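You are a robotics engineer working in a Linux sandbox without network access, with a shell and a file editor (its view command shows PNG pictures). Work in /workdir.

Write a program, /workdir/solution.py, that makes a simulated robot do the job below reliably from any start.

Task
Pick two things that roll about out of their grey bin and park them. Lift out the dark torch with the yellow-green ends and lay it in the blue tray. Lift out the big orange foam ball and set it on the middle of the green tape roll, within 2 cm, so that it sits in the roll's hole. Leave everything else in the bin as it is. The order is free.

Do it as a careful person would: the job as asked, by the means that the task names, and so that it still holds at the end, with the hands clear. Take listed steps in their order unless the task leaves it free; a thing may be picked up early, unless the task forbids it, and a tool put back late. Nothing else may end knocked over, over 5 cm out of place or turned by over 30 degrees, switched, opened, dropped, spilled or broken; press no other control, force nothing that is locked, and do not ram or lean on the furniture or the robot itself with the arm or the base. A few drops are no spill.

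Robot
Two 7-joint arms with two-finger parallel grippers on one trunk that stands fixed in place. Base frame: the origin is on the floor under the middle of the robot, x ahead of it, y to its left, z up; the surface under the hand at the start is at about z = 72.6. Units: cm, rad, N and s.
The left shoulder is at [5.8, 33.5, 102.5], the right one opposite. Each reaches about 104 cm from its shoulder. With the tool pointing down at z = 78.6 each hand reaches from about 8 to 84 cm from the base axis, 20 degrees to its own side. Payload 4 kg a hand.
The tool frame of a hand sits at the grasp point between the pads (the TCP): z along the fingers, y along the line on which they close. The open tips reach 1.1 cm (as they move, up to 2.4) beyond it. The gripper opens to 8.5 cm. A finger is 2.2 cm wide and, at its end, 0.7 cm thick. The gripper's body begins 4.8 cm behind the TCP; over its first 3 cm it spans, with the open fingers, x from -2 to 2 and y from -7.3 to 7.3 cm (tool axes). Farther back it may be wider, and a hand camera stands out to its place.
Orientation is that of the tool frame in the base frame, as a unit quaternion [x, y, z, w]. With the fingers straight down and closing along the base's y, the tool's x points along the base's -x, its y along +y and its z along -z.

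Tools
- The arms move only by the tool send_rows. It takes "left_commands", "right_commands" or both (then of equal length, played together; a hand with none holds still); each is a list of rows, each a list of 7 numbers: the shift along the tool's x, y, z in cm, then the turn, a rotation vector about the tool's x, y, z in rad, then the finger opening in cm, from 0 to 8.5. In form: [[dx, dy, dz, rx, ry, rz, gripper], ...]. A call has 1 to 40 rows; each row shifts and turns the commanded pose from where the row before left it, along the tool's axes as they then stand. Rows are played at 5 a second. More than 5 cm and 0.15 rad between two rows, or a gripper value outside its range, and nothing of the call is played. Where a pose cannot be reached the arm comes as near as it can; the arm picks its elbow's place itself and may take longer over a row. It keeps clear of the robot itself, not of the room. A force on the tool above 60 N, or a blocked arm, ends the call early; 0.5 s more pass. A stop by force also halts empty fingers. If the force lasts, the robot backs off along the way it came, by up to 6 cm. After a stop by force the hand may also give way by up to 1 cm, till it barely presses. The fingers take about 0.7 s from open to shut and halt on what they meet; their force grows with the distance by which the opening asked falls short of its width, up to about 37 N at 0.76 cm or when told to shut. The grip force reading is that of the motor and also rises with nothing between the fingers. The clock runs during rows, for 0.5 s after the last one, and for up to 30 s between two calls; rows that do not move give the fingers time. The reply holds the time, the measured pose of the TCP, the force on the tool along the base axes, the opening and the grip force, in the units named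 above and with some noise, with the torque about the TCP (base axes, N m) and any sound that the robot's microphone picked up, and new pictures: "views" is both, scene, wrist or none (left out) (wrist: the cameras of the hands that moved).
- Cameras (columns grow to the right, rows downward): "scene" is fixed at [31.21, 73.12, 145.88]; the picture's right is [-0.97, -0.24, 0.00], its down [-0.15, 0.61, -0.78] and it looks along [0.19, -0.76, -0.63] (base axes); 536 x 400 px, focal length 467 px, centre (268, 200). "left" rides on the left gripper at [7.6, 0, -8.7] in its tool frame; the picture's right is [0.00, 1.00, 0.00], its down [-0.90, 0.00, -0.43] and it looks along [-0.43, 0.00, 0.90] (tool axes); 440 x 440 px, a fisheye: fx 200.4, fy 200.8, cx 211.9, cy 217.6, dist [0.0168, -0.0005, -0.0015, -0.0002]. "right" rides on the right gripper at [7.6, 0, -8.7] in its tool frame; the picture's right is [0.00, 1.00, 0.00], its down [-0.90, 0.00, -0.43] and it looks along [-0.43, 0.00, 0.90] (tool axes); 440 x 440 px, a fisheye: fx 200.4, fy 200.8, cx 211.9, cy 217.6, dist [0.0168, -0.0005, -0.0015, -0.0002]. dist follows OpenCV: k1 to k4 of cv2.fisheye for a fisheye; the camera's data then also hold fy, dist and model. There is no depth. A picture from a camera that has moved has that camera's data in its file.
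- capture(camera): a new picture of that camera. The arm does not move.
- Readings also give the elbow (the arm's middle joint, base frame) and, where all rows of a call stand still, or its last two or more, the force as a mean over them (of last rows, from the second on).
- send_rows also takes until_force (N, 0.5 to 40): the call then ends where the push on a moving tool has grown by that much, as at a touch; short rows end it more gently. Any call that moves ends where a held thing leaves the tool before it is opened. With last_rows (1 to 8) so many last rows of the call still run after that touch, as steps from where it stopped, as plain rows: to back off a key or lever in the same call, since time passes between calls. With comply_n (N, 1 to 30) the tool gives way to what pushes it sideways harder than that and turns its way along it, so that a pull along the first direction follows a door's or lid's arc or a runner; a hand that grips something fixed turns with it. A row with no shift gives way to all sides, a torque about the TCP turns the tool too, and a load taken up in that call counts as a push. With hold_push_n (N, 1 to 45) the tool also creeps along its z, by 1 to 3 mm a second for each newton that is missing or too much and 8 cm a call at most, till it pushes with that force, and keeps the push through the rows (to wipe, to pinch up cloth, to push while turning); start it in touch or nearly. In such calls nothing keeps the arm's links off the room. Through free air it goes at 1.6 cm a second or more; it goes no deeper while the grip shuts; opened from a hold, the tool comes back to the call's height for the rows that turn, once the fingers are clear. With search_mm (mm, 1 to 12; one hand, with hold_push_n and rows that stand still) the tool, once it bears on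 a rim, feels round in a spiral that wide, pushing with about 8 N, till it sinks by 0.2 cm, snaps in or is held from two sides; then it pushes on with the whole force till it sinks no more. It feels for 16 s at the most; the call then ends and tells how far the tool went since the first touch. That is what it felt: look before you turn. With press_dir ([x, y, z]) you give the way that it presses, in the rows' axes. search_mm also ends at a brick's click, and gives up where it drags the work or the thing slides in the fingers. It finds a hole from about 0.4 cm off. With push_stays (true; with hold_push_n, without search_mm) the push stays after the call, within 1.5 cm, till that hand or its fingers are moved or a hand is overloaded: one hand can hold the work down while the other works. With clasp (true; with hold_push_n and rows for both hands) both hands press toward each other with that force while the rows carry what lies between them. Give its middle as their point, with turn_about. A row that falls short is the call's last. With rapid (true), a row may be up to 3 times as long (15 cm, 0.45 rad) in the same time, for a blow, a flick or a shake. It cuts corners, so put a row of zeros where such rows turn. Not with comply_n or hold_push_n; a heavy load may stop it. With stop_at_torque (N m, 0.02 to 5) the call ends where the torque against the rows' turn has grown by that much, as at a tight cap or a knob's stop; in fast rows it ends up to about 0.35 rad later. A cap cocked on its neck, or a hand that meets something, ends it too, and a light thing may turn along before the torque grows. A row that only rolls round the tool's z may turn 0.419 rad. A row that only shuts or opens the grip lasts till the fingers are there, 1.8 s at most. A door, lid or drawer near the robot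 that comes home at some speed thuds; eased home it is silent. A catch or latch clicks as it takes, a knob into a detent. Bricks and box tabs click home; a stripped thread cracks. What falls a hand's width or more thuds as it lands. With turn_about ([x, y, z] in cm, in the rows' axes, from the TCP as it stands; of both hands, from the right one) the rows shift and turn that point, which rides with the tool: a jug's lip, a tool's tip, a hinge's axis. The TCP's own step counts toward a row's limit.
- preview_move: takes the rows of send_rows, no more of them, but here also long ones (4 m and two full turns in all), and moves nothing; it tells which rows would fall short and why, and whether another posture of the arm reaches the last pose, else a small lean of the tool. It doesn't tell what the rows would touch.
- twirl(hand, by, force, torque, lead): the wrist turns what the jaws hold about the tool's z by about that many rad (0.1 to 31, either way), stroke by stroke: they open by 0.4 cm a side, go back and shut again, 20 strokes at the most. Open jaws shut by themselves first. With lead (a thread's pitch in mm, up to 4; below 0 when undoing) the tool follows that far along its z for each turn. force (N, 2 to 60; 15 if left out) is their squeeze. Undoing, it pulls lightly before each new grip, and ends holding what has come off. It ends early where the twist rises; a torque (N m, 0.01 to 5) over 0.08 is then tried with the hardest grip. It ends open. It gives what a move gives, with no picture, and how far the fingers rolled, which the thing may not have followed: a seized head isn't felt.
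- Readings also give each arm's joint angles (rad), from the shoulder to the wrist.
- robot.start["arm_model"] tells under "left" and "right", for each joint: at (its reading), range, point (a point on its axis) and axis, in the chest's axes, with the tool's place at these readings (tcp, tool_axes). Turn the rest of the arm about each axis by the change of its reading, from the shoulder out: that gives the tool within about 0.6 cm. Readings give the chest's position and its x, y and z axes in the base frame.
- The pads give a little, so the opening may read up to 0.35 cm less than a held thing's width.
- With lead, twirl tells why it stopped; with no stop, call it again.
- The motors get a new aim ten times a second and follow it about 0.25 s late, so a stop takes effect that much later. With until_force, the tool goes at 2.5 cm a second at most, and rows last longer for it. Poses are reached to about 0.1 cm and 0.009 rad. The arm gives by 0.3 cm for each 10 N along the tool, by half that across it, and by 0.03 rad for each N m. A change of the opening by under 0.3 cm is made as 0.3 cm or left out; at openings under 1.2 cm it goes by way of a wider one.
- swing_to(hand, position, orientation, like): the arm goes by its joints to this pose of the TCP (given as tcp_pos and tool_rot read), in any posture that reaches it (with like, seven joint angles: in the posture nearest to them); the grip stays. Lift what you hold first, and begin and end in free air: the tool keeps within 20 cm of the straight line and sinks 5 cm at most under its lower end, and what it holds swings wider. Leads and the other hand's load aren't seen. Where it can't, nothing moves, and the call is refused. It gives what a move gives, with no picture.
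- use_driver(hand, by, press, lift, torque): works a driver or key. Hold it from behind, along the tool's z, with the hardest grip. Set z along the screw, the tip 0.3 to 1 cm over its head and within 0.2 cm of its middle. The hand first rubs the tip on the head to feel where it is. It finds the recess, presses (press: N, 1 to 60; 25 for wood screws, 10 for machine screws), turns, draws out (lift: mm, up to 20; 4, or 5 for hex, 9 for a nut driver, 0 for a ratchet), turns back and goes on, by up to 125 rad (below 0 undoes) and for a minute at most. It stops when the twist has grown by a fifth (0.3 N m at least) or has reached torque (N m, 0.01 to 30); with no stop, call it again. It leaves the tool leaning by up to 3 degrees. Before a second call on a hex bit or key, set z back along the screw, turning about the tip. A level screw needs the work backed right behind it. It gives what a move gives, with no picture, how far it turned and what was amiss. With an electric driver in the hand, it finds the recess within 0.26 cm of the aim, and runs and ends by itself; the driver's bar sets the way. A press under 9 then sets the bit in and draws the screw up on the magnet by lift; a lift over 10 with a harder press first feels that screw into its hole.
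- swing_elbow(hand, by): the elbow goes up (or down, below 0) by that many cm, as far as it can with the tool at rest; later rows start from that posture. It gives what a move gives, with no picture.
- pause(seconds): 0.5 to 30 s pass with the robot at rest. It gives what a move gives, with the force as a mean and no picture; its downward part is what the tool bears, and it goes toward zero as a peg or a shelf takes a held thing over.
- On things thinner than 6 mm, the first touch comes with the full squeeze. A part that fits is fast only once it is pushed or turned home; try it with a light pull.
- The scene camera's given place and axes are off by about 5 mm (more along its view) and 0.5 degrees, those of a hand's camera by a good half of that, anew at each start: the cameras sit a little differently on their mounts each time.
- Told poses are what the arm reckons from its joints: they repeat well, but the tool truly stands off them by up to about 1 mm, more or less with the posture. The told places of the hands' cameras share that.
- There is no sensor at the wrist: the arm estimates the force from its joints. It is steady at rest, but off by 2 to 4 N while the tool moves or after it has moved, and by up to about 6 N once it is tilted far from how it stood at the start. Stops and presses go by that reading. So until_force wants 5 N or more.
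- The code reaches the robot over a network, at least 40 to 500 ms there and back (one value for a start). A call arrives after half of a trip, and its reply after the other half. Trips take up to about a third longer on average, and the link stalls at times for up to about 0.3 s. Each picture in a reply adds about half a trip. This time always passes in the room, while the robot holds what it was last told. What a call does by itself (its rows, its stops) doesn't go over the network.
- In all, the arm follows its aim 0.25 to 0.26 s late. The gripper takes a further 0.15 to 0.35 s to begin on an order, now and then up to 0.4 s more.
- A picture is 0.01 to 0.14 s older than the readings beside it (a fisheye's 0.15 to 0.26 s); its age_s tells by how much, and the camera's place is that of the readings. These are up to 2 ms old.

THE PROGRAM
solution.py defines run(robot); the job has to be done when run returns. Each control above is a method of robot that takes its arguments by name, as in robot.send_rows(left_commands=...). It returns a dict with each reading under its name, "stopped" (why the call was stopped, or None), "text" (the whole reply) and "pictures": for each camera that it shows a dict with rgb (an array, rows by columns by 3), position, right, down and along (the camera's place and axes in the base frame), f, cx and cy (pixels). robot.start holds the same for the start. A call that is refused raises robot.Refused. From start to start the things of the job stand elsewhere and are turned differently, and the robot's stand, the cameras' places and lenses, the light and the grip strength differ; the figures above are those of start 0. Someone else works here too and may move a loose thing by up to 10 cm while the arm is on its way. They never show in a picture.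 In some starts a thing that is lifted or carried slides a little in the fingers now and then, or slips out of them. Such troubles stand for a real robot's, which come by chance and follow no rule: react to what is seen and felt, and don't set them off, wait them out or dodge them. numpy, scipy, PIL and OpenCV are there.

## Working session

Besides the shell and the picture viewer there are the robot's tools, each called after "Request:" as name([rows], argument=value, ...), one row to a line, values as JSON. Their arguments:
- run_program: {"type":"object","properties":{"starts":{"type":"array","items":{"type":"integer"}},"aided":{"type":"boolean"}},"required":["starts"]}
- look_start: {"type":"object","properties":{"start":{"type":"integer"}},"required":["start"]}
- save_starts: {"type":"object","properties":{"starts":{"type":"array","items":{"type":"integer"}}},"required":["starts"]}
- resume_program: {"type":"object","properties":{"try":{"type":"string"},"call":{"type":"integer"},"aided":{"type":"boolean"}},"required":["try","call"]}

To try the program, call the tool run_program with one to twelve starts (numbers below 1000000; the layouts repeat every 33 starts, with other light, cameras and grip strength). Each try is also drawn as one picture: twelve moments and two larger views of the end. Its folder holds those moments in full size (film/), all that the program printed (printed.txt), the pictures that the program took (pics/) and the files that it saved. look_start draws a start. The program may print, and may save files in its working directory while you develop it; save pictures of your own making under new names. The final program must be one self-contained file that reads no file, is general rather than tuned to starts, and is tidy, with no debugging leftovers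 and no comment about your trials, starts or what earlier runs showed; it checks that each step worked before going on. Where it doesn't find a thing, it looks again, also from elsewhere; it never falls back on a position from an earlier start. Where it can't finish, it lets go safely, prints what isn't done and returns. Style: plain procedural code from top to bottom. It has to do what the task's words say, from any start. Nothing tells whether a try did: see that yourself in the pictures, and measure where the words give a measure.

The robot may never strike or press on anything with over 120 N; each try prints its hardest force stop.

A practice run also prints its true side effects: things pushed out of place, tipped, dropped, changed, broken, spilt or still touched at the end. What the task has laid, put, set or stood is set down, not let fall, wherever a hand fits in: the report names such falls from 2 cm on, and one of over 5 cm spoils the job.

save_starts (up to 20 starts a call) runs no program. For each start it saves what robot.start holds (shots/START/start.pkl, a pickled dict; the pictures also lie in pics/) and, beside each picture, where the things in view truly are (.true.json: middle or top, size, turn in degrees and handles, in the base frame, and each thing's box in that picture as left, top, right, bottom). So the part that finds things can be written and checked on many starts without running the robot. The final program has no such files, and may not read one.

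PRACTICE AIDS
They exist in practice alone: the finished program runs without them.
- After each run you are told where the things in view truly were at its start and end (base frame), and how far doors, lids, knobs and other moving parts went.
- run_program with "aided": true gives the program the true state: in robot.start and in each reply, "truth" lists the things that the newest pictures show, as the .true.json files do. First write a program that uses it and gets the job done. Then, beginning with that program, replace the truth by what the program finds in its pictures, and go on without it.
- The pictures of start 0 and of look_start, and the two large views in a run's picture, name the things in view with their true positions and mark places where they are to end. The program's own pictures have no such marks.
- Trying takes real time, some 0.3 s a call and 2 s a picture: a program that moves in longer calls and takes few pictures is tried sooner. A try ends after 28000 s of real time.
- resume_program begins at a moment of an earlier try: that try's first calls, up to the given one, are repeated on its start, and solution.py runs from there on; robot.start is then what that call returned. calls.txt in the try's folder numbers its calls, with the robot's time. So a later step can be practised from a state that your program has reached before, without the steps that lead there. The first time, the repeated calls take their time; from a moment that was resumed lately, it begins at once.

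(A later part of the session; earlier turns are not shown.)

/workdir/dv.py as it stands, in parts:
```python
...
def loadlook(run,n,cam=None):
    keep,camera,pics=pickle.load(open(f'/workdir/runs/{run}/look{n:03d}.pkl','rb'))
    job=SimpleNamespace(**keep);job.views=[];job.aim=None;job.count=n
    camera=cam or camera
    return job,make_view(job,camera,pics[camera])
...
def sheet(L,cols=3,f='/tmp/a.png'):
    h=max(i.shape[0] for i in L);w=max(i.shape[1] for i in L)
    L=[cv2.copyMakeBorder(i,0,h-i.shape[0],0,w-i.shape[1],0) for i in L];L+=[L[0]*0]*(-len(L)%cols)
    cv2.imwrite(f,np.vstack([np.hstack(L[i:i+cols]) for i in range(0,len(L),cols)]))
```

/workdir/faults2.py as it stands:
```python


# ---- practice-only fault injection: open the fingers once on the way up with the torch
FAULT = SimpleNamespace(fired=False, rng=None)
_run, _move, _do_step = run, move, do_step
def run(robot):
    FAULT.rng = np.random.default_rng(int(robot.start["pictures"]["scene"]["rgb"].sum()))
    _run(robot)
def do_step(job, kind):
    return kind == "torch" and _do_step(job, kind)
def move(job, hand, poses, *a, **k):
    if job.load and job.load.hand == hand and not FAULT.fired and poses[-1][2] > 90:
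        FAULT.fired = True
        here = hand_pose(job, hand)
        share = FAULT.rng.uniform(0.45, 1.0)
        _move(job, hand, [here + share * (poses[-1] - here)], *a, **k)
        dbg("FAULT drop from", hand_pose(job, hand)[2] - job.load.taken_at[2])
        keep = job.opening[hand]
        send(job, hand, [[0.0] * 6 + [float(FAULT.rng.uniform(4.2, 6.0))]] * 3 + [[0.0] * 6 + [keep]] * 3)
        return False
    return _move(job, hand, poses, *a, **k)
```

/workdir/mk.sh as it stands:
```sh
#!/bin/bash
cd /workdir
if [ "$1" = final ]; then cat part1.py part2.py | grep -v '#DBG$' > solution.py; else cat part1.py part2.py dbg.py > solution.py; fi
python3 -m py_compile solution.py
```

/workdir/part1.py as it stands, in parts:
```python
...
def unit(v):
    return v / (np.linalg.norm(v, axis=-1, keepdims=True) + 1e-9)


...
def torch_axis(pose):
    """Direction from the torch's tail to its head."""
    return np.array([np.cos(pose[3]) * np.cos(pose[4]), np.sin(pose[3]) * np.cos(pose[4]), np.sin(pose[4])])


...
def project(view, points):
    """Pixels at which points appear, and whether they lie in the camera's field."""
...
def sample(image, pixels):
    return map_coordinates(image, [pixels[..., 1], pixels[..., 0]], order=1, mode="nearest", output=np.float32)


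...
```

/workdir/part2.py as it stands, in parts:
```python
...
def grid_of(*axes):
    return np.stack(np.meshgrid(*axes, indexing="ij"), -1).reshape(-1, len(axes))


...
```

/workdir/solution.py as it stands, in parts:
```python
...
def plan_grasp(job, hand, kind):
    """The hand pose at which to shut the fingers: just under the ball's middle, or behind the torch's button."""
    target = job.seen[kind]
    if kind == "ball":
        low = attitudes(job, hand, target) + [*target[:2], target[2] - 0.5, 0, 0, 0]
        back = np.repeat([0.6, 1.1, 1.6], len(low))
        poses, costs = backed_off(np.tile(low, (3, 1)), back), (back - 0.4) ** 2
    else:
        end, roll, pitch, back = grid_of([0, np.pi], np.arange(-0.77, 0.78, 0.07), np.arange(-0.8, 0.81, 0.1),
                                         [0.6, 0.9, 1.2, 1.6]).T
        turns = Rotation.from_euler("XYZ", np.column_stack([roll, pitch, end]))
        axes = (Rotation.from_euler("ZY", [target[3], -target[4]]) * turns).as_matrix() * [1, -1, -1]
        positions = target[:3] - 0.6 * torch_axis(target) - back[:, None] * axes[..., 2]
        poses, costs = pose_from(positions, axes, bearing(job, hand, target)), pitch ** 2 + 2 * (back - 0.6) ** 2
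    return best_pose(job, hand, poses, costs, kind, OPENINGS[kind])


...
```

View /tmp/a.png

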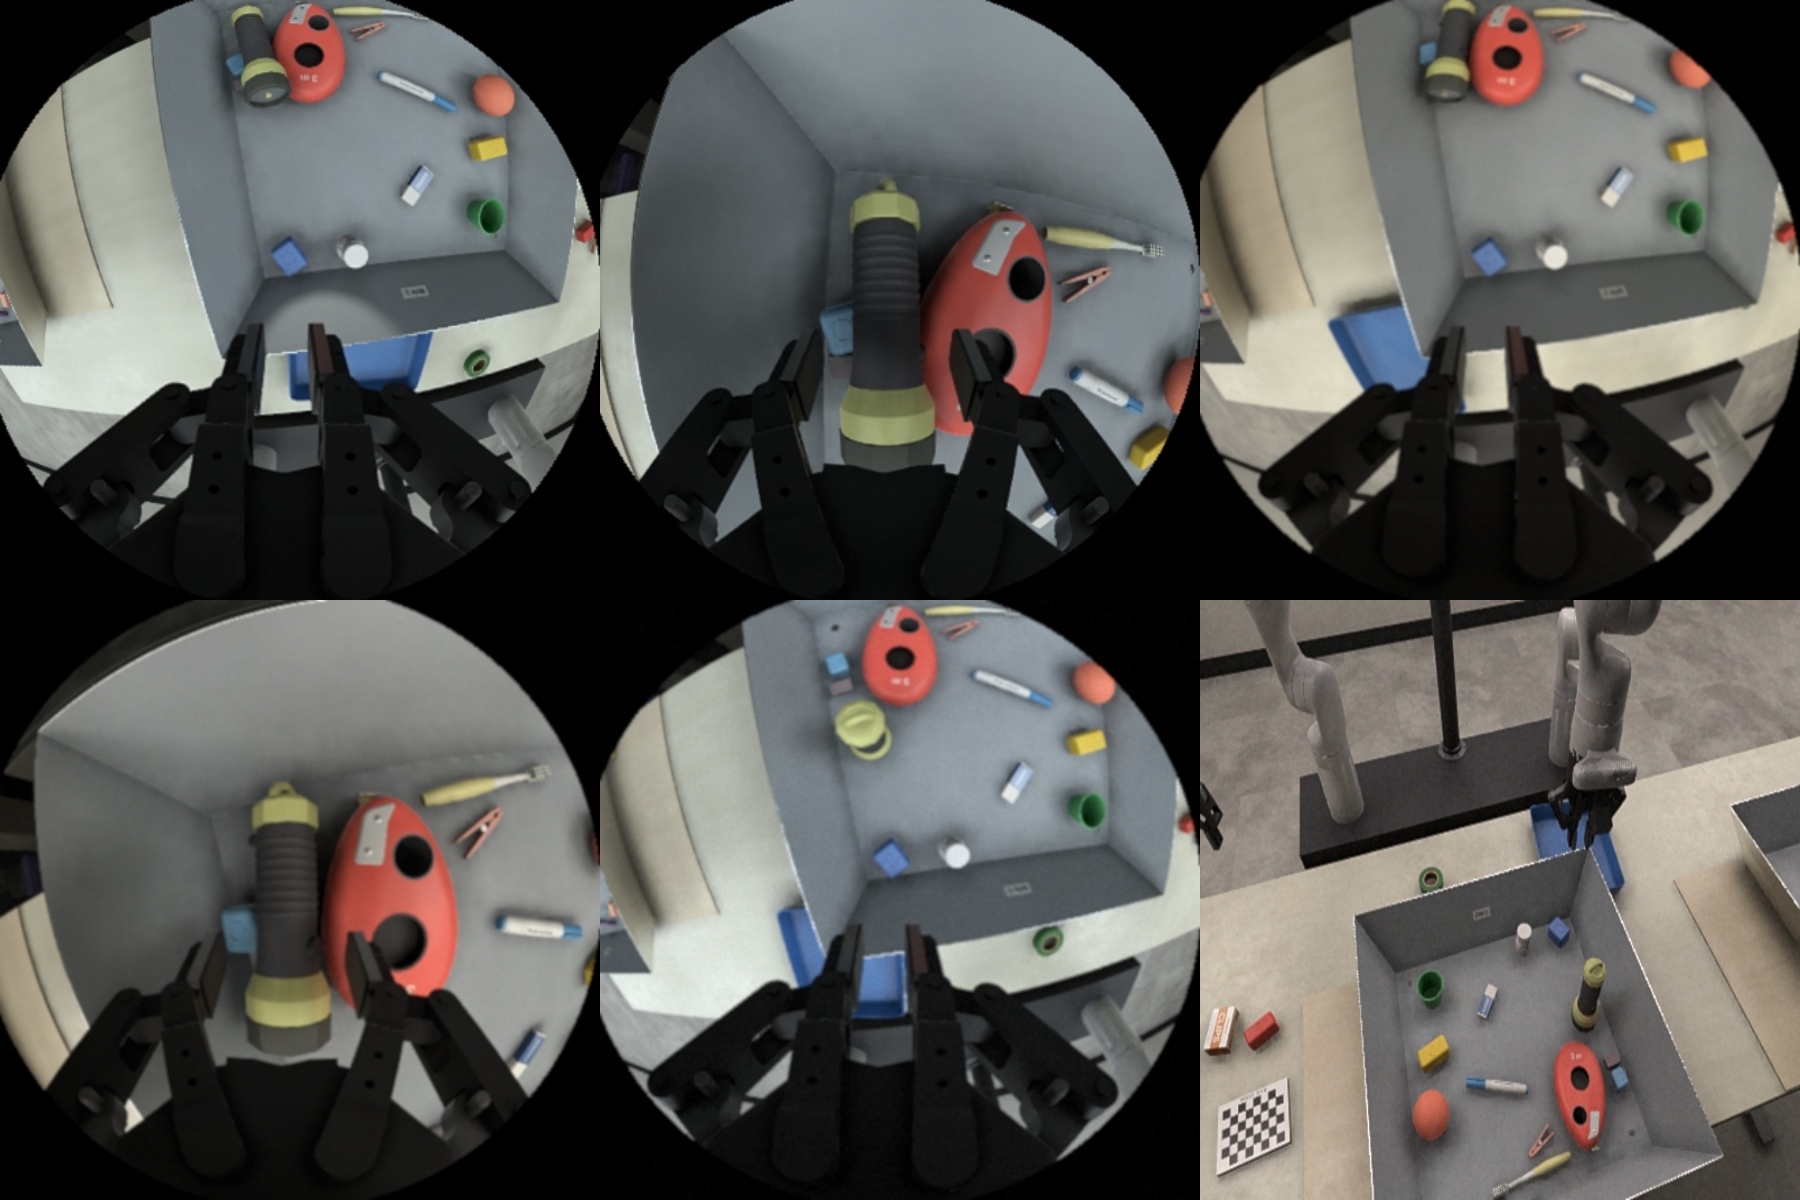

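```bash
cd /workdir && ./mk.sh && sed -i 's/target\[:3\] - 0.6 \* torch_axis(target)/target[:3] + 1.0 * torch_axis(target)/' solution.py && grep -n "1.0 \* torch_axis" solution.py && cat faults2.py >> solution.py && python3 - <<'EOF'
from dv import *
L=[]
for r in ('011_start33','011_start35','011_start37','011_start39','011_start41','011_start42','011_start43','011_start45'):
    job,v=loadlook(r,3)
    im=v['rgb'][120:300,130:300,::-1].astype(np.float32)
    L.append(cv2.resize(np.clip(im*2,0,255).astype(np.uint8),None,fx=2.5,fy=2.5,interpolation=cv2.INTER_CUBIC))
sheet(L,4)
EOF
```

```text
840:        positions = target[:3] + 1.0 * torch_axis(target) - back[:, None] * axes[..., 2]
```

View /tmp/a.png

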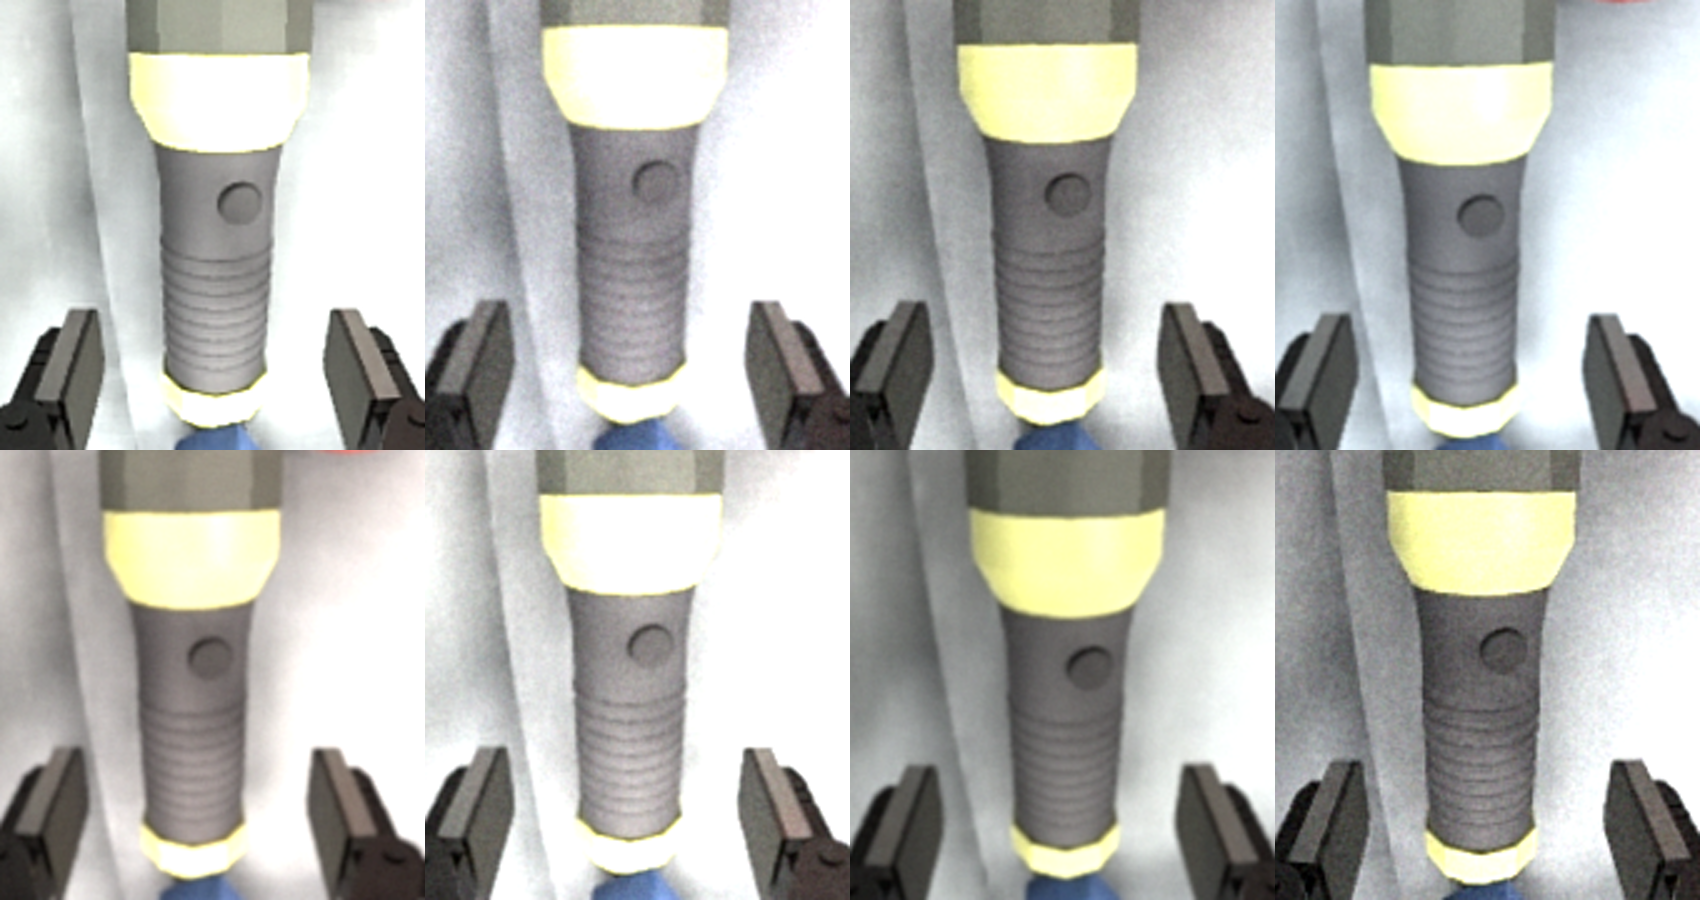

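Request:
run_program(starts=[110,112,114,116,119,100], aided=true)

```text
start 110: the program ran to its end; ended at 100 s after 61 calls; force stops 0; side effects: torch button was changed; picture: runs/014_start110/film.png
truly, at the start (base frame, cm): torch middle [65.7, 18.0, 75.3], turned -4.0 degrees; sorting tray middle [34.9, 8.5, 74.0], turned 173.0 degrees; big foam ball middle [75.9, -15.3, 76.3], turned 85.0 degrees; insulating tape middle [24.4, -19.2, 72.9], turned -124.0 degrees; pill bottle lid middle [53.3, 9.5, 77.7], turned 110.0 degrees; toy block middle [53.4, 18.2, 74.5], turned -62.0 degrees; pill bottle middle [53.3, 9.5, 75.5], turned 110.0 degrees; torch button middle [67.8, 17.2, 77.3], slid to -0.0 (shut 0.0, open 0.2); stacking cup middle [57.0, -13.0, 75.1], turned -90.0 degrees; sleeved eraser middle [61.5, -1.5, 73.6], turned -40.0 degrees; long toy block middle [67.5, -14.5, 74.5], turned -75.0 degrees; small eraser middle [78.4, 20.3, 73.7], turned -86.0 degrees; small pale toy block middle [81.7, 20.1, 74.3], turned -82.0 degrees; tape measure middle [81.6, 11.9, 74.9], turned -10.0 degrees; long toy block middle [53.0, -49.0, 73.5], turned -65.0 degrees; marker cap middle [73.9, -7.2, 73.9], turned 158.0 degrees
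truly, at the end (base frame, cm): torch middle [35.0, 8.6, 74.7], turned -87.0 degrees; sorting tray middle [34.9, 8.5, 74.0], turned 173.0 degrees; big foam ball middle [75.9, -15.3, 76.3], turned 85.0 degrees; insulating tape middle [24.4, -19.2, 72.9], turned -124.0 degrees; clip box middle [50.5, -57.2, 73.3], turned -10.0 degrees; long toy block middle [53.0, -49.0, 73.5], turned -65.0 degrees; kitchen scale tare button middle [51.4, -77.0, 73.9], slid to -0.0 (shut 0.0, open 0.2); kitchen scale middle [60.0, -71.5, 72.9], turned -90.0 degrees; checker board middle [67.5, -50.0, 72.5], turned -86.0 degrees
truly, parts that move: torch button slides from 0 (shut) to 2 (open) mm: -0 at the start, -0 to 2 on the way, -0 at the end; kitchen scale tare button slides from 0 (shut) to 2 (open) mm: -0 at the start, -0 to -0 on the way, -0 at the end; tape measure tab slides from 0 (shut) to 110 (open) mm: -0 at the start, -0 to -0 on the way, -0 at the end; peg jaw turns from 0 (shut) to 22 (open) degrees: -0 at the start, -0 to -0 on the way, -0 at the end
The torch is not in the fingers.
Done: the torch rests at the tray.
Not done: the ball is not at the roll.

start 112: the program ran to its end; ended at 148 s after 95 calls; force stops 0; side effects: torch button was changed; picture: runs/014_start112/film.png
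truly, at the start (base frame, cm): torch middle [65.7, 23.0, 75.3], turned -4.0 degrees; sorting tray middle [37.2, 23.7, 74.0], turned -1.0 degrees; big foam ball middle [83.4, -12.1, 76.3], turned 67.0 degrees; insulating tape middle [37.0, -7.8, 72.9], turned -27.0 degrees; pill bottle lid middle [53.3, 14.5, 77.7], turned 110.0 degrees; toy block middle [53.4, 23.2, 74.5], turned -62.0 degrees; pill bottle middle [53.3, 14.5, 75.5], turned 110.0 degrees; torch button middle [67.8, 22.2, 77.3], slid to -0.0 (shut 0.0, open 0.2); stacking cup middle [57.0, -8.0, 75.1], turned -90.0 degrees; sleeved eraser middle [61.5, 3.5, 73.6], turned -40.0 degrees; long toy block middle [67.5, -9.5, 74.5], turned -75.0 degrees; small eraser middle [78.4, 25.3, 73.7], turned -86.0 degrees
truly, at the end (base frame, cm): torch middle [35.3, 23.9, 74.7], turned -71.0 degrees; sorting tray middle [37.3, 23.7, 74.0], turned -1.0 degrees; big foam ball middle [83.4, -12.1, 76.3], turned 67.0 degrees; insulating tape middle [37.0, -7.8, 72.9], turned -27.0 degrees; clip box middle [50.5, -52.2, 73.3], turned -10.0 degrees; long toy block middle [53.0, -44.0, 73.5], turned -65.0 degrees; kitchen scale tare button middle [51.4, -72.0, 73.9], slid to -0.0 (shut 0.0, open 0.2); kitchen scale middle [60.0, -66.5, 72.9], turned -90.0 degrees; checker board middle [67.5, -45.0, 72.5], turned -86.0 degrees; toy block middle [53.4, 23.2, 74.5], turned -62.0 degrees
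truly, parts that move: torch button slides from 0 (shut) to 2 (open) mm: -0 at the start, -0 to 2.1 on the way, -0 at the end; kitchen scale tare button slides from 0 (shut) to 2 (open) mm: -0 at the start, -0 to -0 on the way, -0 at the end; tape measure tab slides from 0 (shut) to 110 (open) mm: -0 at the start, -0 to -0 on the way, -0 at the end; peg jaw turns from 0 (shut) to 22 (open) degrees: -0 at the start, -0 to -0 on the way, -0 at the end
The torch is not in the fingers.
The torch is not in the fingers.
The torch is not in the fingers.
Done: the torch rests at the tray.
Not done: the ball is not at the roll.

start 114: the program ran to its end; ended at 106 s after 61 calls; force stops 0; side effects: none; picture: runs/014_start114/film.png
truly, at the start (base frame, cm): torch middle [65.7, 13.0, 75.3], turned -4.0 degrees; sorting tray middle [35.4, 24.5, 74.0], turned 83.0 degrees; big foam ball middle [77.0, -21.5, 76.3], turned -172.0 degrees; insulating tape middle [31.9, -13.7, 72.9], turned 51.0 degrees; stacking cup middle [57.0, -18.0, 75.1], turned -90.0 degrees; long toy block middle [67.5, -19.5, 74.5], turned -75.0 degrees; sleeved eraser middle [61.5, -6.5, 73.6], turned -40.0 degrees; pill bottle lid middle [53.3, 4.5, 77.7], turned 110.0 degrees; toy block middle [53.4, 13.2, 74.5], turned -62.0 degrees; pill bottle middle [53.3, 4.5, 75.5], turned 110.0 degrees; marker cap middle [73.9, -12.2, 73.9], turned 158.0 degrees; marker middle [75.9, -7.5, 73.7], turned 158.0 degrees
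truly, at the end (base frame, cm): torch middle [33.0, 24.2, 74.7], turned -48.0 degrees; sorting tray middle [35.4, 24.5, 74.0], turned 83.0 degrees; big foam ball middle [77.0, -21.5, 76.3], turned -172.0 degrees; insulating tape middle [31.9, -13.7, 72.9], turned 51.0 degrees; clip box middle [50.5, -62.2, 73.3], turned -10.0 degrees; long toy block middle [53.0, -54.0, 73.5], turned -65.0 degrees; kitchen scale tare button middle [51.4, -82.0, 73.9], slid to -0.0 (shut 0.0, open 0.2); torch button middle [34.1, 22.1, 76.7], slid to -0.0 (shut 0.0, open 0.2); checker board middle [67.5, -55.0, 72.5], turned -86.0 degrees; kitchen scale middle [60.0, -76.5, 72.9], turned -90.0 degrees
truly, parts that move: kitchen scale tare button slides from 0 (shut) to 2 (open) mm: -0 at the start, -0 to -0 on the way, -0 at the end; tape measure tab slides from 0 (shut) to 110 (open) mm: -0 at the start, -0 to -0 on the way, -0 at the end; torch button slides from 0 (shut) to 2 (open) mm: -0 at the start, -0 to -0 on the way, -0 at the end; peg jaw turns from 0 (shut) to 22 (open) degrees: -0 at the start, -0 to -0 on the way, -0 at the end
The torch is not in the fingers.
Done: the torch rests at the tray.
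Not done: the ball is not at the roll.

start 116: the program ran to its end; ended at 126 s after 78 calls; force stops 0; side effects: none; picture: runs/014_start116/film.png
truly, at the start (base frame, cm): torch middle [65.7, 18.0, 75.3], turned -4.0 degrees; sorting tray middle [35.3, 37.5, 74.0], turned -87.0 degrees; big foam ball middle [80.8, -15.7, 76.3], turned 155.0 degrees; insulating tape middle [38.6, -37.4, 72.9], turned 151.0 degrees; toy block middle [53.4, 18.2, 74.5], turned -62.0 degrees; pill bottle lid middle [53.3, 9.5, 77.7], turned 110.0 degrees; stacking cup middle [57.0, -13.0, 75.1], turned -90.0 degrees; pill bottle middle [53.3, 9.5, 75.5], turned 110.0 degrees; long toy block middle [67.5, -14.5, 74.5], turned -75.0 degrees; sleeved eraser middle [61.5, -1.5, 73.6], turned -40.0 degrees; marker cap middle [73.9, -7.2, 73.9], turned 158.0 degrees; small eraser middle [78.4, 20.3, 73.7], turned -86.0 degrees; marker middle [75.9, -2.5, 73.7], turned 158.0 degrees; small pale toy block middle [81.7, 20.1, 74.3], turned -82.0 degrees; long toy block middle [53.0, -49.0, 73.5], turned -65.0 degrees; tape measure middle [81.6, 11.9, 74.9], turned -10.0 degrees
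truly, at the end (base frame, cm): torch middle [35.3, 37.6, 74.7], turned 4.0 degrees; sorting tray middle [35.3, 37.5, 74.0], turned -87.0 degrees; big foam ball middle [80.8, -15.7, 76.3], turned 155.0 degrees; insulating tape middle [38.6, -37.4, 72.9], turned 151.0 degrees; clip box middle [50.5, -57.2, 73.3], turned -10.0 degrees; long toy block middle [53.0, -49.0, 73.5], turned -65.0 degrees; kitchen scale tare button middle [51.4, -77.0, 73.9], slid to -0.0 (shut 0.0, open 0.2); kitchen scale middle [60.0, -71.5, 72.9], turned -90.0 degrees; checker board middle [67.5, -50.0, 72.5], turned -86.0 degrees
truly, parts that move: kitchen scale tare button slides from 0 (shut) to 2 (open) mm: -0 at the start, -0 to -0 on the way, -0 at the end; tape measure tab slides from 0 (shut) to 110 (open) mm: -0 at the start, -0 to -0 on the way, -0 at the end; torch button slides from 0 (shut) to 2 (open) mm: -0 at the start, -0 to -0 on the way, -0 at the end; peg jaw turns from 0 (shut) to 22 (open) degrees: -0 at the start, -0 to -0 on the way, -0 at the end
The torch is not in the fingers.
The torch is not in the fingers.
Done: the torch rests at the tray.
Not done: the ball is not at the roll.

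start 119: the program ran to its end; ended at 106 s after 61 calls; force stops 0; side effects: none; picture: runs/014_start119/film.png
truly, at the start (base frame, cm): torch middle [65.7, 18.0, 75.3], turned -4.0 degrees; sorting tray middle [31.7, 2.4, 74.0], turned -21.0 degrees; big foam ball middle [85.1, -14.4, 76.3], turned 146.0 degrees; insulating tape middle [33.8, -31.0, 72.9], turned -157.0 degrees; pill bottle lid middle [53.3, 9.5, 77.7], turned 110.0 degrees; pill bottle middle [53.3, 9.5, 75.5], turned 110.0 degrees; toy block middle [53.4, 18.2, 74.5], turned -62.0 degrees; torch button middle [67.8, 17.2, 77.3], slid to -0.0 (shut 0.0, open 0.2); long toy block middle [53.0, -49.0, 73.5], turned -65.0 degrees; sleeved eraser middle [61.5, -1.5, 73.6], turned -40.0 degrees; stacking cup middle [57.0, -13.0, 75.1], turned -90.0 degrees; checker board middle [67.5, -50.0, 72.5], turned -86.0 degrees; clip box middle [50.5, -57.2, 73.3], turned -10.0 degrees; long toy block middle [67.5, -14.5, 74.5], turned -75.0 degrees; small eraser middle [78.4, 20.3, 73.7], turned -86.0 degrees; tape measure middle [81.6, 11.9, 74.9], turned -10.0 degrees
truly, at the end (base frame, cm): torch middle [31.8, 2.5, 74.7], turned -101.0 degrees; sorting tray middle [31.7, 2.4, 74.0], turned -21.0 degrees; big foam ball middle [85.1, -14.4, 76.3], turned 146.0 degrees; insulating tape middle [33.8, -31.0, 72.9], turned -157.0 degrees; clip box middle [50.5, -57.2, 73.3], turned -10.0 degrees; long toy block middle [53.0, -49.0, 73.5], turned -65.0 degrees; kitchen scale tare button middle [51.4, -77.0, 73.9], slid to -0.0 (shut 0.0, open 0.2); kitchen scale middle [60.0, -71.5, 72.9], turned -90.0 degrees; checker board middle [67.5, -50.0, 72.5], turned -86.0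 degrees
truly, parts that move: torch button slides from 0 (shut) to 2 (open) mm: -0 at the start, -0 to -0 on the way, -0 at the end; kitchen scale tare button slides from 0 (shut) to 2 (open) mm: -0 at the start, -0 to -0 on the way, -0 at the end; tape measure tab slides from 0 (shut) to 110 (open) mm: -0 at the start, -0 to -0 on the way, -0 at the end; peg jaw turns from 0 (shut) to 22 (open) degrees: -0 at the start, -0 to -0 on the way, -0 at the end
The torch is not in the fingers.
Done: the torch rests at the tray.
Not done: the ball is not at the roll.

start 100: the program ran to its end; ended at 102 s after 61 calls; force stops 0; side effects: none; picture: runs/014_start100/film.png
truly, at the start (base frame, cm): torch middle [70.7, 18.0, 75.3], turned -4.0 degrees; sorting tray middle [35.7, 25.4, 74.0], turned 179.0 degrees; big foam ball middle [91.8, -15.4, 76.3], turned 54.0 degrees; insulating tape middle [43.4, -30.5, 72.9], turned 76.0 degrees; pill bottle lid middle [58.3, 9.5, 77.7], turned 110.0 degrees; toy block middle [58.4, 18.2, 74.5], turned -62.0 degrees; stacking cup middle [62.0, -13.0, 75.1], turned -90.0 degrees; pill bottle middle [58.3, 9.5, 75.5], turned 110.0 degrees; long toy block middle [72.5, -14.5, 74.5], turned -75.0 degrees; sleeved eraser middle [66.5, -1.5, 73.6], turned -40.0 degrees; long toy block middle [58.0, -49.0, 73.5], turned -65.0 degrees; marker cap middle [78.9, -7.2, 73.9], turned 158.0 degrees; small eraser middle [83.4, 20.3, 73.7], turned -86.0 degrees
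truly, at the end (base frame, cm): torch middle [35.5, 25.4, 74.7], turned -70.0 degrees; sorting tray middle [35.7, 25.4, 74.0], turned 179.0 degrees; big foam ball middle [91.8, -15.4, 76.3], turned 54.0 degrees; insulating tape middle [43.4, -30.5, 72.9], turned 76.0 degrees; clip box middle [55.5, -57.2, 73.3], turned -10.0 degrees; long toy block middle [58.0, -49.0, 73.5], turned -65.0 degrees; kitchen scale tare button middle [56.4, -77.0, 73.9], slid to -0.0 (shut 0.0, open 0.2); torch button middle [36.8, 23.6, 76.7], slid to -0.0 (shut 0.0, open 0.2); kitchen scale middle [65.0, -71.5, 72.9], turned -90.0 degrees
truly, parts that move: kitchen scale tare button slides from 0 (shut) to 2 (open) mm: -0 at the start, -0 to -0 on the way, -0 at the end; tape measure tab slides from 0 (shut) to 110 (open) mm: -0 at the start, -0 to -0 on the way, -0 at the end; torch button slides from 0 (shut) to 2 (open) mm: -0 at the start, -0 to -0 on the way, -0 at the end; peg jaw turns from 0 (shut) to 22 (open) degrees: -0 at the start, -0 to -0 on the way, -0 at the end
The torch is not in the fingers.
Done: the torch rests at the tray.
Not done: the ball is not at the roll.
```

```bash
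cd /workdir && for r in runs/013_* runs/014_*; do echo $r $(grep -h "FAULT" $r/log.txt) "|" $(grep -h "#3 left torch" $r/log.txt | sed 's/.*truth//') "->" $(grep -A3 -h "attempt failed" $r/log.txt | grep -h "left torch" | sed 's/.*truth//' | head -4| tr '\n' ' ') "|" $(grep -h "left the tool" $r/log.txt | cut -c1-30 | tr '\n' ' '); done; grep -h "in hand" runs/014_start1{00,10,14}/log.txt | cut -c1-150
```

```text
runs/013_start100 FAULT drop from 11.993272007699005 | [70.7, 18.0, 75.3] -4.0 -> [68.1, 8.9, 75.3] -12.0 |
runs/013_start102 FAULT drop from 12.013027745476847 | [70.7, 18.0, 75.3] -4.0 -> [69.2, 16.8, 75.3] 3.0 |
runs/013_start104 FAULT drop from 11.506889619650664 | [70.7, 23.0, 75.3] -4.0 -> [71.0, 24.8, 75.3] -3.0 |
runs/013_start106 FAULT drop from 12.381965359681416 | [70.7, 23.0, 75.3] -4.0 -> [69.9, 19.7, 75.3] -6.0 |
runs/013_start110 FAULT drop from 16.63420400250628 | [65.7, 18.0, 75.3] -4.0 -> [82.4, 18.2, 76.6] -175.0 [82.8, 18.4, 76.5] -172.0 [83.1, 18.3, 76.4] -171.0 [83.3, 18.4, 76.3] -169.0 |
runs/013_start112 FAULT drop from 13.360567930540114 | [65.7, 23.0, 75.3] -4.0 -> [65.5, 23.0, 75.3] -1.0 [61.0, 17.6, 75.3] -1.0 [60.6, 17.8, 75.3] -1.0 | t34 l [65.57 23.16 80.31 0. t85 l [60.66 17.94 80.17 0.
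runs/013_start114 FAULT drop from 13.826308253389854 | [65.7, 13.0, 75.3] -4.0 -> | t43 l [64.58 12.97 92.4 0.
runs/013_start116 FAULT drop from 15.894086924985757 | [65.7, 18.0, 75.3] -4.0 -> [83.8, 18.4, 76.0] 166.0 [83.8, 18.4, 76.0] 166.0 [83.8, 18.4, 76.0] 166.0 [83.3, 17.2, 76.0] 166.0 |
runs/013_start118 FAULT drop from 15.100952531585676 | [70.7, 23.0, 75.3] -4.0 -> [67.1, 23.9, 75.3] -6.0 |
runs/013_start119 FAULT drop from 10.579667261593258 | [65.7, 18.0, 75.3] -4.0 -> [63.1, 20.0, 75.3] 3.0 [49.8, 20.6, 79.6] -61.0 [54.9, 25.0, 83.3] -118.0 | t73 l [44.52 8.22 92.99 0.1 t100 l [56. 21.33 93.02 -0.0
runs/014_start100 FAULT drop from 11.950368715619362 | [70.7, 18.0, 75.3] -4.0 -> [68.5, 17.7, 75.3] -7.0 |
runs/014_start110 FAULT drop from 16.52042156529825 | [65.7, 18.0, 75.3] -4.0 -> [66.5, 15.4, 75.3] 15.0 |
runs/014_start112 FAULT drop from 12.81640593319554 | [65.7, 23.0, 75.3] -4.0 -> [65.6, 22.8, 75.3] -4.0 [65.5, 25.5, 75.3] -3.0 [63.0, 5.1, 75.9] -17.0 | t34 l [66.89 23.08 80.45 0. t59 l [67.03 22.99 80.69 -0.01
runs/014_start114 FAULT drop from 13.780177034626064 | [65.7, 13.0, 75.3] -4.0 -> [64.0, 9.6, 75.3] 5.0 |
runs/014_start116 FAULT drop from 15.799061530188254 | [65.7, 18.0, 75.3] -4.0 -> [61.7, 19.4, 75.3] -4.0 [61.1, 20.5, 75.3] 1.0 | t66 l [62.73 18.96 80.98 0.22
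runs/014_start119 FAULT drop from 10.544143916329276 | [65.7, 18.0, 75.3] -4.0 -> |
   in hand [-0.09 -0.21 -0.08 -0.   -0.01] 0.68 0.84 pose [70.87 17.55 75.23 -0.07  0.03] truth [70.6, 17.8, 75.3] -4.0
   in hand [-0.04 -0.18 -0.   -0.01 -0.01] 0.7 0.81 pose [70.86 17.58 79.77 -0.07  0.02] truth [70.7, 17.8, 79.9] -4.0
   in hand [-0.1  -0.21 -0.17 -0.    0.  ] 0.81 0.83 pose [68.72 17.17 75.14 -0.11  0.04] truth [68.5, 17.4, 75.3] -6.0
   in hand [-0.08 -0.19 -0.03 -0.   -0.01] 0.81 0.83 pose [68.53 17.28 79.43 -0.12  0.04] truth [68.4, 17.5, 79.6] -7.0
   in hand [-0.02 -0.18 -0.   -0.    0.  ] 0.81 0.83 pose [67.94 17.41 91.71 -0.12  0.04] truth [67.8, 17.6, 91.9] -6.0
   in hand [-0.24 -0.12 -0.07  0.   -0.01] 0.84 0.87 pose [35.24 25.88 91.5  -1.24  0.03] truth [35.4, 26.2, 91.8] -71.0
   in hand [-0.31 -0.06 -0.01  0.01 -0.01] 0.81 0.87 pose [35.13 25.43 81.14 -1.22  0.03] truth [35.4, 25.7, 81.4] -70.0
   in hand [-0.47 -0.11 -0.14  0.04 -0.01] 0.81 0.7 pose [35.1  25.11 74.3  -1.19  0.01] truth [35.5, 25.4, 74.7] -71.0
   in hand [-0.08 -0.17 -0.07  0.   -0.  ] 0.78 0.93 pose [65.86 17.75 75.25 -0.07  0.03] truth [65.7, 17.9, 75.3] -4.0
   in hand [ 0.01 -0.14 -0.   -0.    0.  ] 0.78 0.93 pose [65.73 17.68 79.65 -0.06  0.03] truth [65.5, 17.8, 79.7] -4.0
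   in hand [ 0.05 -0.16  0.01 -0.   -0.  ] 0.81 0.93 pose [66.86 15.09 75.32  0.25  0.04] truth [66.6, 15.1, 75.3] 14.0
   in hand [ 0.   -0.13 -0.03 -0.   -0.  ] 0.78 0.93 pose [66.7  15.26 79.76  0.26  0.03] truth [66.5, 15.3, 79.8] 14.0
   in hand [ 0.03 -0.15 -0.05 -0.   -0.01] 0.81 0.93 pose [66.08 15.02 91.97  0.26  0.03] truth [65.9, 15.1, 92.1] 15.0
   in hand [-0.16 -0.07 -0.07 -0.   -0.  ] 0.81 0.93 pose [32.02  9.27 92.01 -1.51  0.04] truth [32.1, 9.5, 92.2] -87.0
   in hand [-0.16 -0.04 -0.03 -0.   -0.01] 0.81 0.9 pose [33.77  8.63 80.96 -1.52  0.03] truth [33.9, 8.8, 81.1] -87.0
   in hand [-0.24  0.11 -0.03  0.01 -0.02] 0.78 0.9 pose [34.61  8.43 74.79 -1.5   0.01] truth [34.8, 8.5, 74.9] -87.0
   in hand [-0.15 -0.05 -0.14  0.   -0.01] 0.76 0.93 pose [65.65 12.86 75.17 -0.07  0.03] truth [65.6, 12.9, 75.3] -4.0
   in hand [0.03 0.   0.01 0.   0.01] 0.84 0.94 pose [65.7  12.86 79.67 -0.07  0.03] truth [65.7, 12.9, 79.8] -4.0
   in hand [-0.1   0.03 -0.13  0.   -0.  ] 0.86 0.94 pose [64.01  9.59 75.19  0.07  0.04] truth [64.0, 9.6, 75.3] 4.0
   in hand [-0.07  0.02  0.02  0.   -0.01] 0.84 0.97 pose [64.01  9.69 79.7   0.07  0.03] truth [64.0, 9.7, 79.8] 4.0
   in hand [ 0.01  0.03 -0.02  0.   -0.  ] 0.86 0.94 pose [63.3   9.68 91.97  0.08  0.02] truth [63.3, 9.7, 92.1] 5.0
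   in hand [-0.14 -0.02 -0.2  -0.   -0.01] 0.81 0.9 pose [32.72 25.35 91.62 -0.83  0.03] truth [32.9, 25.4, 92.0] -47.0
   in hand [-0.1  -0.1  -0.12  0.   -0.01] 0.81 0.93 pose [32.92 24.65 81.06 -0.83  0.03] truth [33.1, 24.7, 81.4] -48.0
   in hand [-0.3  -0.03  0.01  0.01 -0.03] 0.73 0.96 pose [32.79 24.37 74.58 -0.81 -0.  ] truth [33.2, 24.4, 74.9] -47.0
```

```bash
cd /workdir && cat > tbut.py <<'EOF'
import glob,re,sys
from dv import *
np.set_printoptions(precision=2,suppress=True)
def button_scores(view,pose,R=0.62,H=1.98):
    axis=torch_axis(pose); side=unit(np.cross([0,0,1.0],axis)); up=np.cross(axis,side)
    along,roll=grid_of(np.arange(1.2,2.5,0.1),np.arange(-1.0,1.01,0.05)).T[:,:,None,None]
    radius=np.array([R-0.3,R,R+0.3])[:,None]; turn=np.linspace(0,2*np.pi,20,endpoint=False)
    angle=roll+radius*np.sin(turn)/H
    pts=pose[:3]+(along+radius*np.cos(turn))[...,None]*axis+H*(np.cos(angle)[...,None]*up+np.sin(angle)[...,None]*side)
    light=np.log(cv2.GaussianBlur(view["rgb"].mean(-1),(0,0),0.6)+5)
    inner,rim,outer=np.moveaxis(sample(light,project(view,pts)[0]),1,0)
    depth=np.clip(np.minimum(inner,outer)-rim,-0.03,0.1).mean(-1)
    return along.ravel(),roll.ravel(),depth,side,up,axis
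if __name__=='__main__':
  for f in sorted(sum([glob.glob('runs/%s*/log.txt'%g) for g in sys.argv[1:]],[])):
    run=f.split('/')[1]; out=[]
    for n,cam,p in re.findall(r'#(\d+) (left|right) torch \[([^\]]*)\]',open(f).read()):
        n=int(n)
        if n==0: continue
        j,v=loadlook(run,n); pose=np.array(p.split(),float)
        d=np.linalg.norm(pose[:3]-v['position'])
        if d>30: continue
        a,r,s,side,up,axis=button_scores(v,pose); i=s.argmax()
        t=j.truth.get('torch button'); tr='  ?'
        if t: o=np.array(t['centre'])-j.truth['torch']['centre']; tr='%.1f'%np.arctan2(o@side,o@up)
        out.append('d%2.0f %.3f a%.1f r%4.1f/%s'%(d,s[i],a[i],r[i],tr))
    print(run[2:],' | '.join(out[:7]))
EOF
python3 tbut.py 011 013 014
```

```text
1_start33 d27 0.033 a2.0 r-0.3/-0.3 | d17 0.060 a2.1 r-0.3/-0.3 | d12 0.067 a2.0 r-0.3/-0.3 | d28 0.028 a2.0 r-0.3/-0.3 | d28 0.037 a2.0 r-0.3/-0.3
1_start35 d27 0.016 a1.9 r-0.3/-0.3 | d16 0.059 a2.1 r-0.3/-0.3 | d11 0.066 a2.1 r-0.3/-0.3 | d28 0.023 a1.9 r-0.3/-0.3 | d28 0.020 a1.9 r-0.3/-0.3
1_start37 d27 0.025 a1.9 r-0.3/-0.3 | d17 0.061 a2.1 r-0.3/-0.3 | d12 0.061 a2.1 r-0.3/-0.3 | d29 0.003 a1.9 r-0.3/-0.3 | d28 0.003 a2.1 r 1.0/-0.3
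1_start39 d27 0.024 a1.9 r-0.3/-0.3 | d17 0.044 a2.1 r-0.3/-0.3 | d12 0.064 a2.1 r-0.3/-0.3 | d28 -0.002 a1.9 r-0.4/-0.3 | d28 0.004 a1.9 r-0.3/-0.3
1_start41 d28 0.016 a1.9 r-0.3/-0.3 | d17 0.034 a2.0 r-0.3/-0.3 | d12 0.065 a1.9 r-0.3/-0.3 | d29 0.008 a1.8 r-0.3/-0.3 | d29 0.013 a1.8 r-0.3/-0.3
1_start42 d27 0.029 a1.9 r-0.3/-0.3 | d16 0.048 a2.1 r-0.3/-0.3 | d12 0.065 a1.9 r-0.3/-0.3 | d28 0.015 a1.9 r-0.3/-0.3 | d28 0.019 a1.9 r-0.3/-0.3
1_start43 d27 0.025 a2.0 r-0.3/-0.3 | d16 0.047 a2.1 r-0.3/-0.3 | d11 0.052 a2.1 r-0.3/-0.3 | d28 -0.002 a2.4 r-0.8/-0.3 | d28 -0.005 a2.4 r-0.9/-0.3
1_start45 d27 0.033 a2.0 r-0.3/-0.3 | d16 0.062 a2.1 r-0.3/-0.3 | d11 0.059 a2.1 r-0.3/-0.3 | d28 0.010 a2.0 r-0.3/-0.3 | d28 0.011 a1.9 r-0.4/-0.3
1_start47 d27 0.024 a2.0 r-0.3/-0.3 | d17 0.057 a2.1 r-0.3/-0.3 | d12 0.074 a2.0 r-0.3/-0.3 | d28 0.028 a2.0 r-0.3/-0.3 | d28 0.032 a2.0 r-0.2/-0.3
1_start49 d27 0.033 a2.0 r-0.3/-0.3 | d16 0.050 a2.1 r-0.3/-0.3 | d11 0.055 a2.1 r-0.3/-0.3 | d28 0.032 a2.0 r-0.2/-0.3 | d28 0.031 a2.0 r-0.3/-0.3
1_start51 d27 0.025 a2.0 r-0.3/-0.3 | d17 0.058 a2.1 r-0.3/-0.3 | d12 0.070 a2.0 r-0.3/-0.3 | d28 0.040 a2.0 r-0.3/-0.3 | d28 0.033 a2.0 r-0.3/-0.3
1_start55 d27 0.036 a2.0 r-0.3/-0.3 | d16 0.059 a2.1 r-0.3/-0.3 | d12 0.069 a1.9 r-0.3/-0.3 | d28 0.012 a2.0 r-0.3/-0.3 | d28 0.004 a1.9 r-0.3/-0.3
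3_start100 d27 0.023 a1.9 r-0.3/-0.3 | d17 0.038 a2.0 r-0.3/-0.3 | d12 0.057 a2.0 r-0.3/-0.3 | d27 -0.005 a2.4 r 0.7/  ? | d17 0.007 a1.8 r-0.5/  ? | d12 0.014 a1.4 r 1.0/  ? | d28 0.002 a2.3 r 0.8/  ?
3_start102 d27 0.014 a1.9 r-0.3/-0.3 | d16 0.036 a2.0 r-0.3/-0.3 | d12 0.069 a2.1 r-0.3/-0.3 | d27 0.012 a1.9 r 0.4/0.3 | d16 0.040 a2.0 r 0.4/0.3 | d12 0.067 a2.1 r 0.3/0.3 | d28 -0.003 a1.9 r-0.5/0.3
3_start104 d27 0.034 a2.0 r-0.3/-0.3 | d16 0.076 a2.1 r-0.3/-0.3 | d12 0.068 a2.0 r-0.3/-0.3 | d28 0.019 a2.0 r 1.0/  ? | d17 0.038 a2.0 r 0.9/0.9 | d12 0.043 a2.0 r 1.0/0.9 | d28 0.003 a1.5 r-0.5/  ?
3_start106 d27 0.026 a2.0 r-0.3/-0.3 | d17 0.048 a2.1 r-0.3/-0.3 | d12 0.067 a2.0 r-0.3/-0.3 | d27 -0.006 a1.8 r 0.6/  ? | d16 0.003 a1.8 r-0.6/-1.6 | d12 0.015 a2.3 r 1.0/-1.6 | d28 -0.006 a1.3 r 0.7/  ?
3_start110 d27 0.034 a2.0 r-0.3/-0.3 | d16 0.056 a2.1 r-0.3/-0.3 | d11 0.066 a2.0 r-0.3/-0.3 | d28 -0.001 a1.2 r-0.5/1.7 | d16 -0.010 a1.5 r 0.6/1.9 | d28 0.003 a1.7 r-0.5/1.6 | d15 -0.006 a2.4 r-0.7/1.7
3_start112 d27 0.030 a2.0 r-0.3/-0.3 | d16 0.048 a2.1 r-0.3/-0.3 | d11 0.053 a2.0 r-0.3/-0.3 | d27 0.022 a2.0 r-0.3/-0.3 | d16 0.046 a2.1 r-0.3/-0.3 | d11 0.072 a1.9 r-0.3/-0.3 | d27 -0.001 a1.8 r 0.6/-2.2
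3_start114 d27 0.012 a1.9 r-0.3/-0.3 | d16 0.037 a2.1 r-0.3/-0.3 | d12 0.060 a2.1 r-0.3/-0.3 | d29 0.023 a2.4 r-0.4/  ?
3_start116 d27 0.022 a1.9 r-0.3/-0.3 | d17 0.046 a2.1 r-0.3/-0.3 | d12 0.070 a2.1 r-0.3/-0.3 | d29 -0.003 a2.1 r 1.0/0.9 | d17 0.025 a2.1 r 1.0/1.0 | d29 0.009 a2.4 r-1.0/0.9 | d17 0.025 a2.1 r 1.0/1.0
3_start118 d28 0.029 a2.0 r-0.3/-0.3 | d17 0.059 a2.1 r-0.3/-0.3 | d12 0.073 a2.1 r-0.3/-0.3 | d28 -0.000 a1.4 r 1.0/  ? | d17 0.012 a1.6 r 0.9/  ? | d12 0.011 a2.1 r 1.0/1.6 | d28 -0.006 a2.2 r 0.9/  ?
3_start119 d27 0.023 a2.0 r-0.3/-0.3 | d16 0.051 a2.1 r-0.3/-0.3 | d11 0.063 a2.1 r-0.3/-0.3 | d28 0.009 a1.9 r 1.0/0.9 | d17 0.027 a1.9 r 1.0/0.9 | d12 0.024 a1.9 r 0.9/0.9 | d24 -0.007 a1.7 r-1.0/-2.2
4_start100 d28 0.019 a1.9 r-0.4/-0.3 | d17 0.055 a2.1 r-0.3/-0.3 | d13 0.033 a2.1 r-0.3/-0.3 | d28 0.022 a1.9 r 0.4/0.3 | d17 0.056 a2.1 r 0.4/0.3 | d13 0.045 a2.1 r 0.4/0.3 | d28 0.001 a2.3 r-0.5/0.3
4_start110 d27 0.029 a2.0 r-0.3/-0.3 | d17 0.047 a2.1 r-0.3/-0.3 | d13 0.043 a2.1 r-0.3/-0.3 | d27 0.021 a2.0 r 1.0/0.9 | d17 0.044 a2.0 r 1.0/0.9 | d13 0.050 a2.0 r 1.0/0.9 | d28 0.031 a2.0 r 0.9/0.9
4_start112 d27 0.026 a2.0 r-0.3/-0.3 | d17 0.034 a2.1 r-0.3/-0.3 | d12 0.054 a2.1 r-0.3/-0.3 | d27 0.024 a2.0 r-0.3/-0.3 | d17 0.034 a2.1 r-0.3/-0.3 | d12 0.046 a2.1 r-0.3/-0.3 | d29 0.015 a1.9 r 1.0/0.9
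4_start114 d28 0.028 a1.9 r-0.3/-0.3 | d17 0.030 a2.0 r-0.3/-0.3 | d13 0.030 a2.0 r-0.3/-0.3 | d28 0.015 a1.9 r-0.3/-0.3 | d17 0.027 a2.0 r-0.3/-0.3 | d13 0.047 a2.1 r-0.3/-0.3 | d28 0.020 a1.9 r-0.3/-0.3
4_start116 d28 0.017 a1.9 r-0.3/-0.3 | d18 0.032 a2.0 r-0.3/-0.3 | d13 0.049 a2.1 r-0.3/-0.3 | d28 0.000 a2.4 r 0.9/  ? | d18 0.004 a2.0 r 0.9/  ? | d13 0.015 a2.4 r 0.9/  ? | d29 0.003 a1.7 r 0.9/  ?
4_start119 d27 0.021 a1.9 r-0.3/-0.3 | d17 0.045 a2.1 r-0.3/-0.3 | d12 0.036 a2.0 r-0.3/-0.3 | d27 0.015 a1.9 r-0.3/-0.3 | d17 0.043 a2.1 r-0.3/-0.3 | d12 0.052 a2.0 r-0.3/-0.3 | d28 0.027 a1.9 r-0.2/-0.3
```

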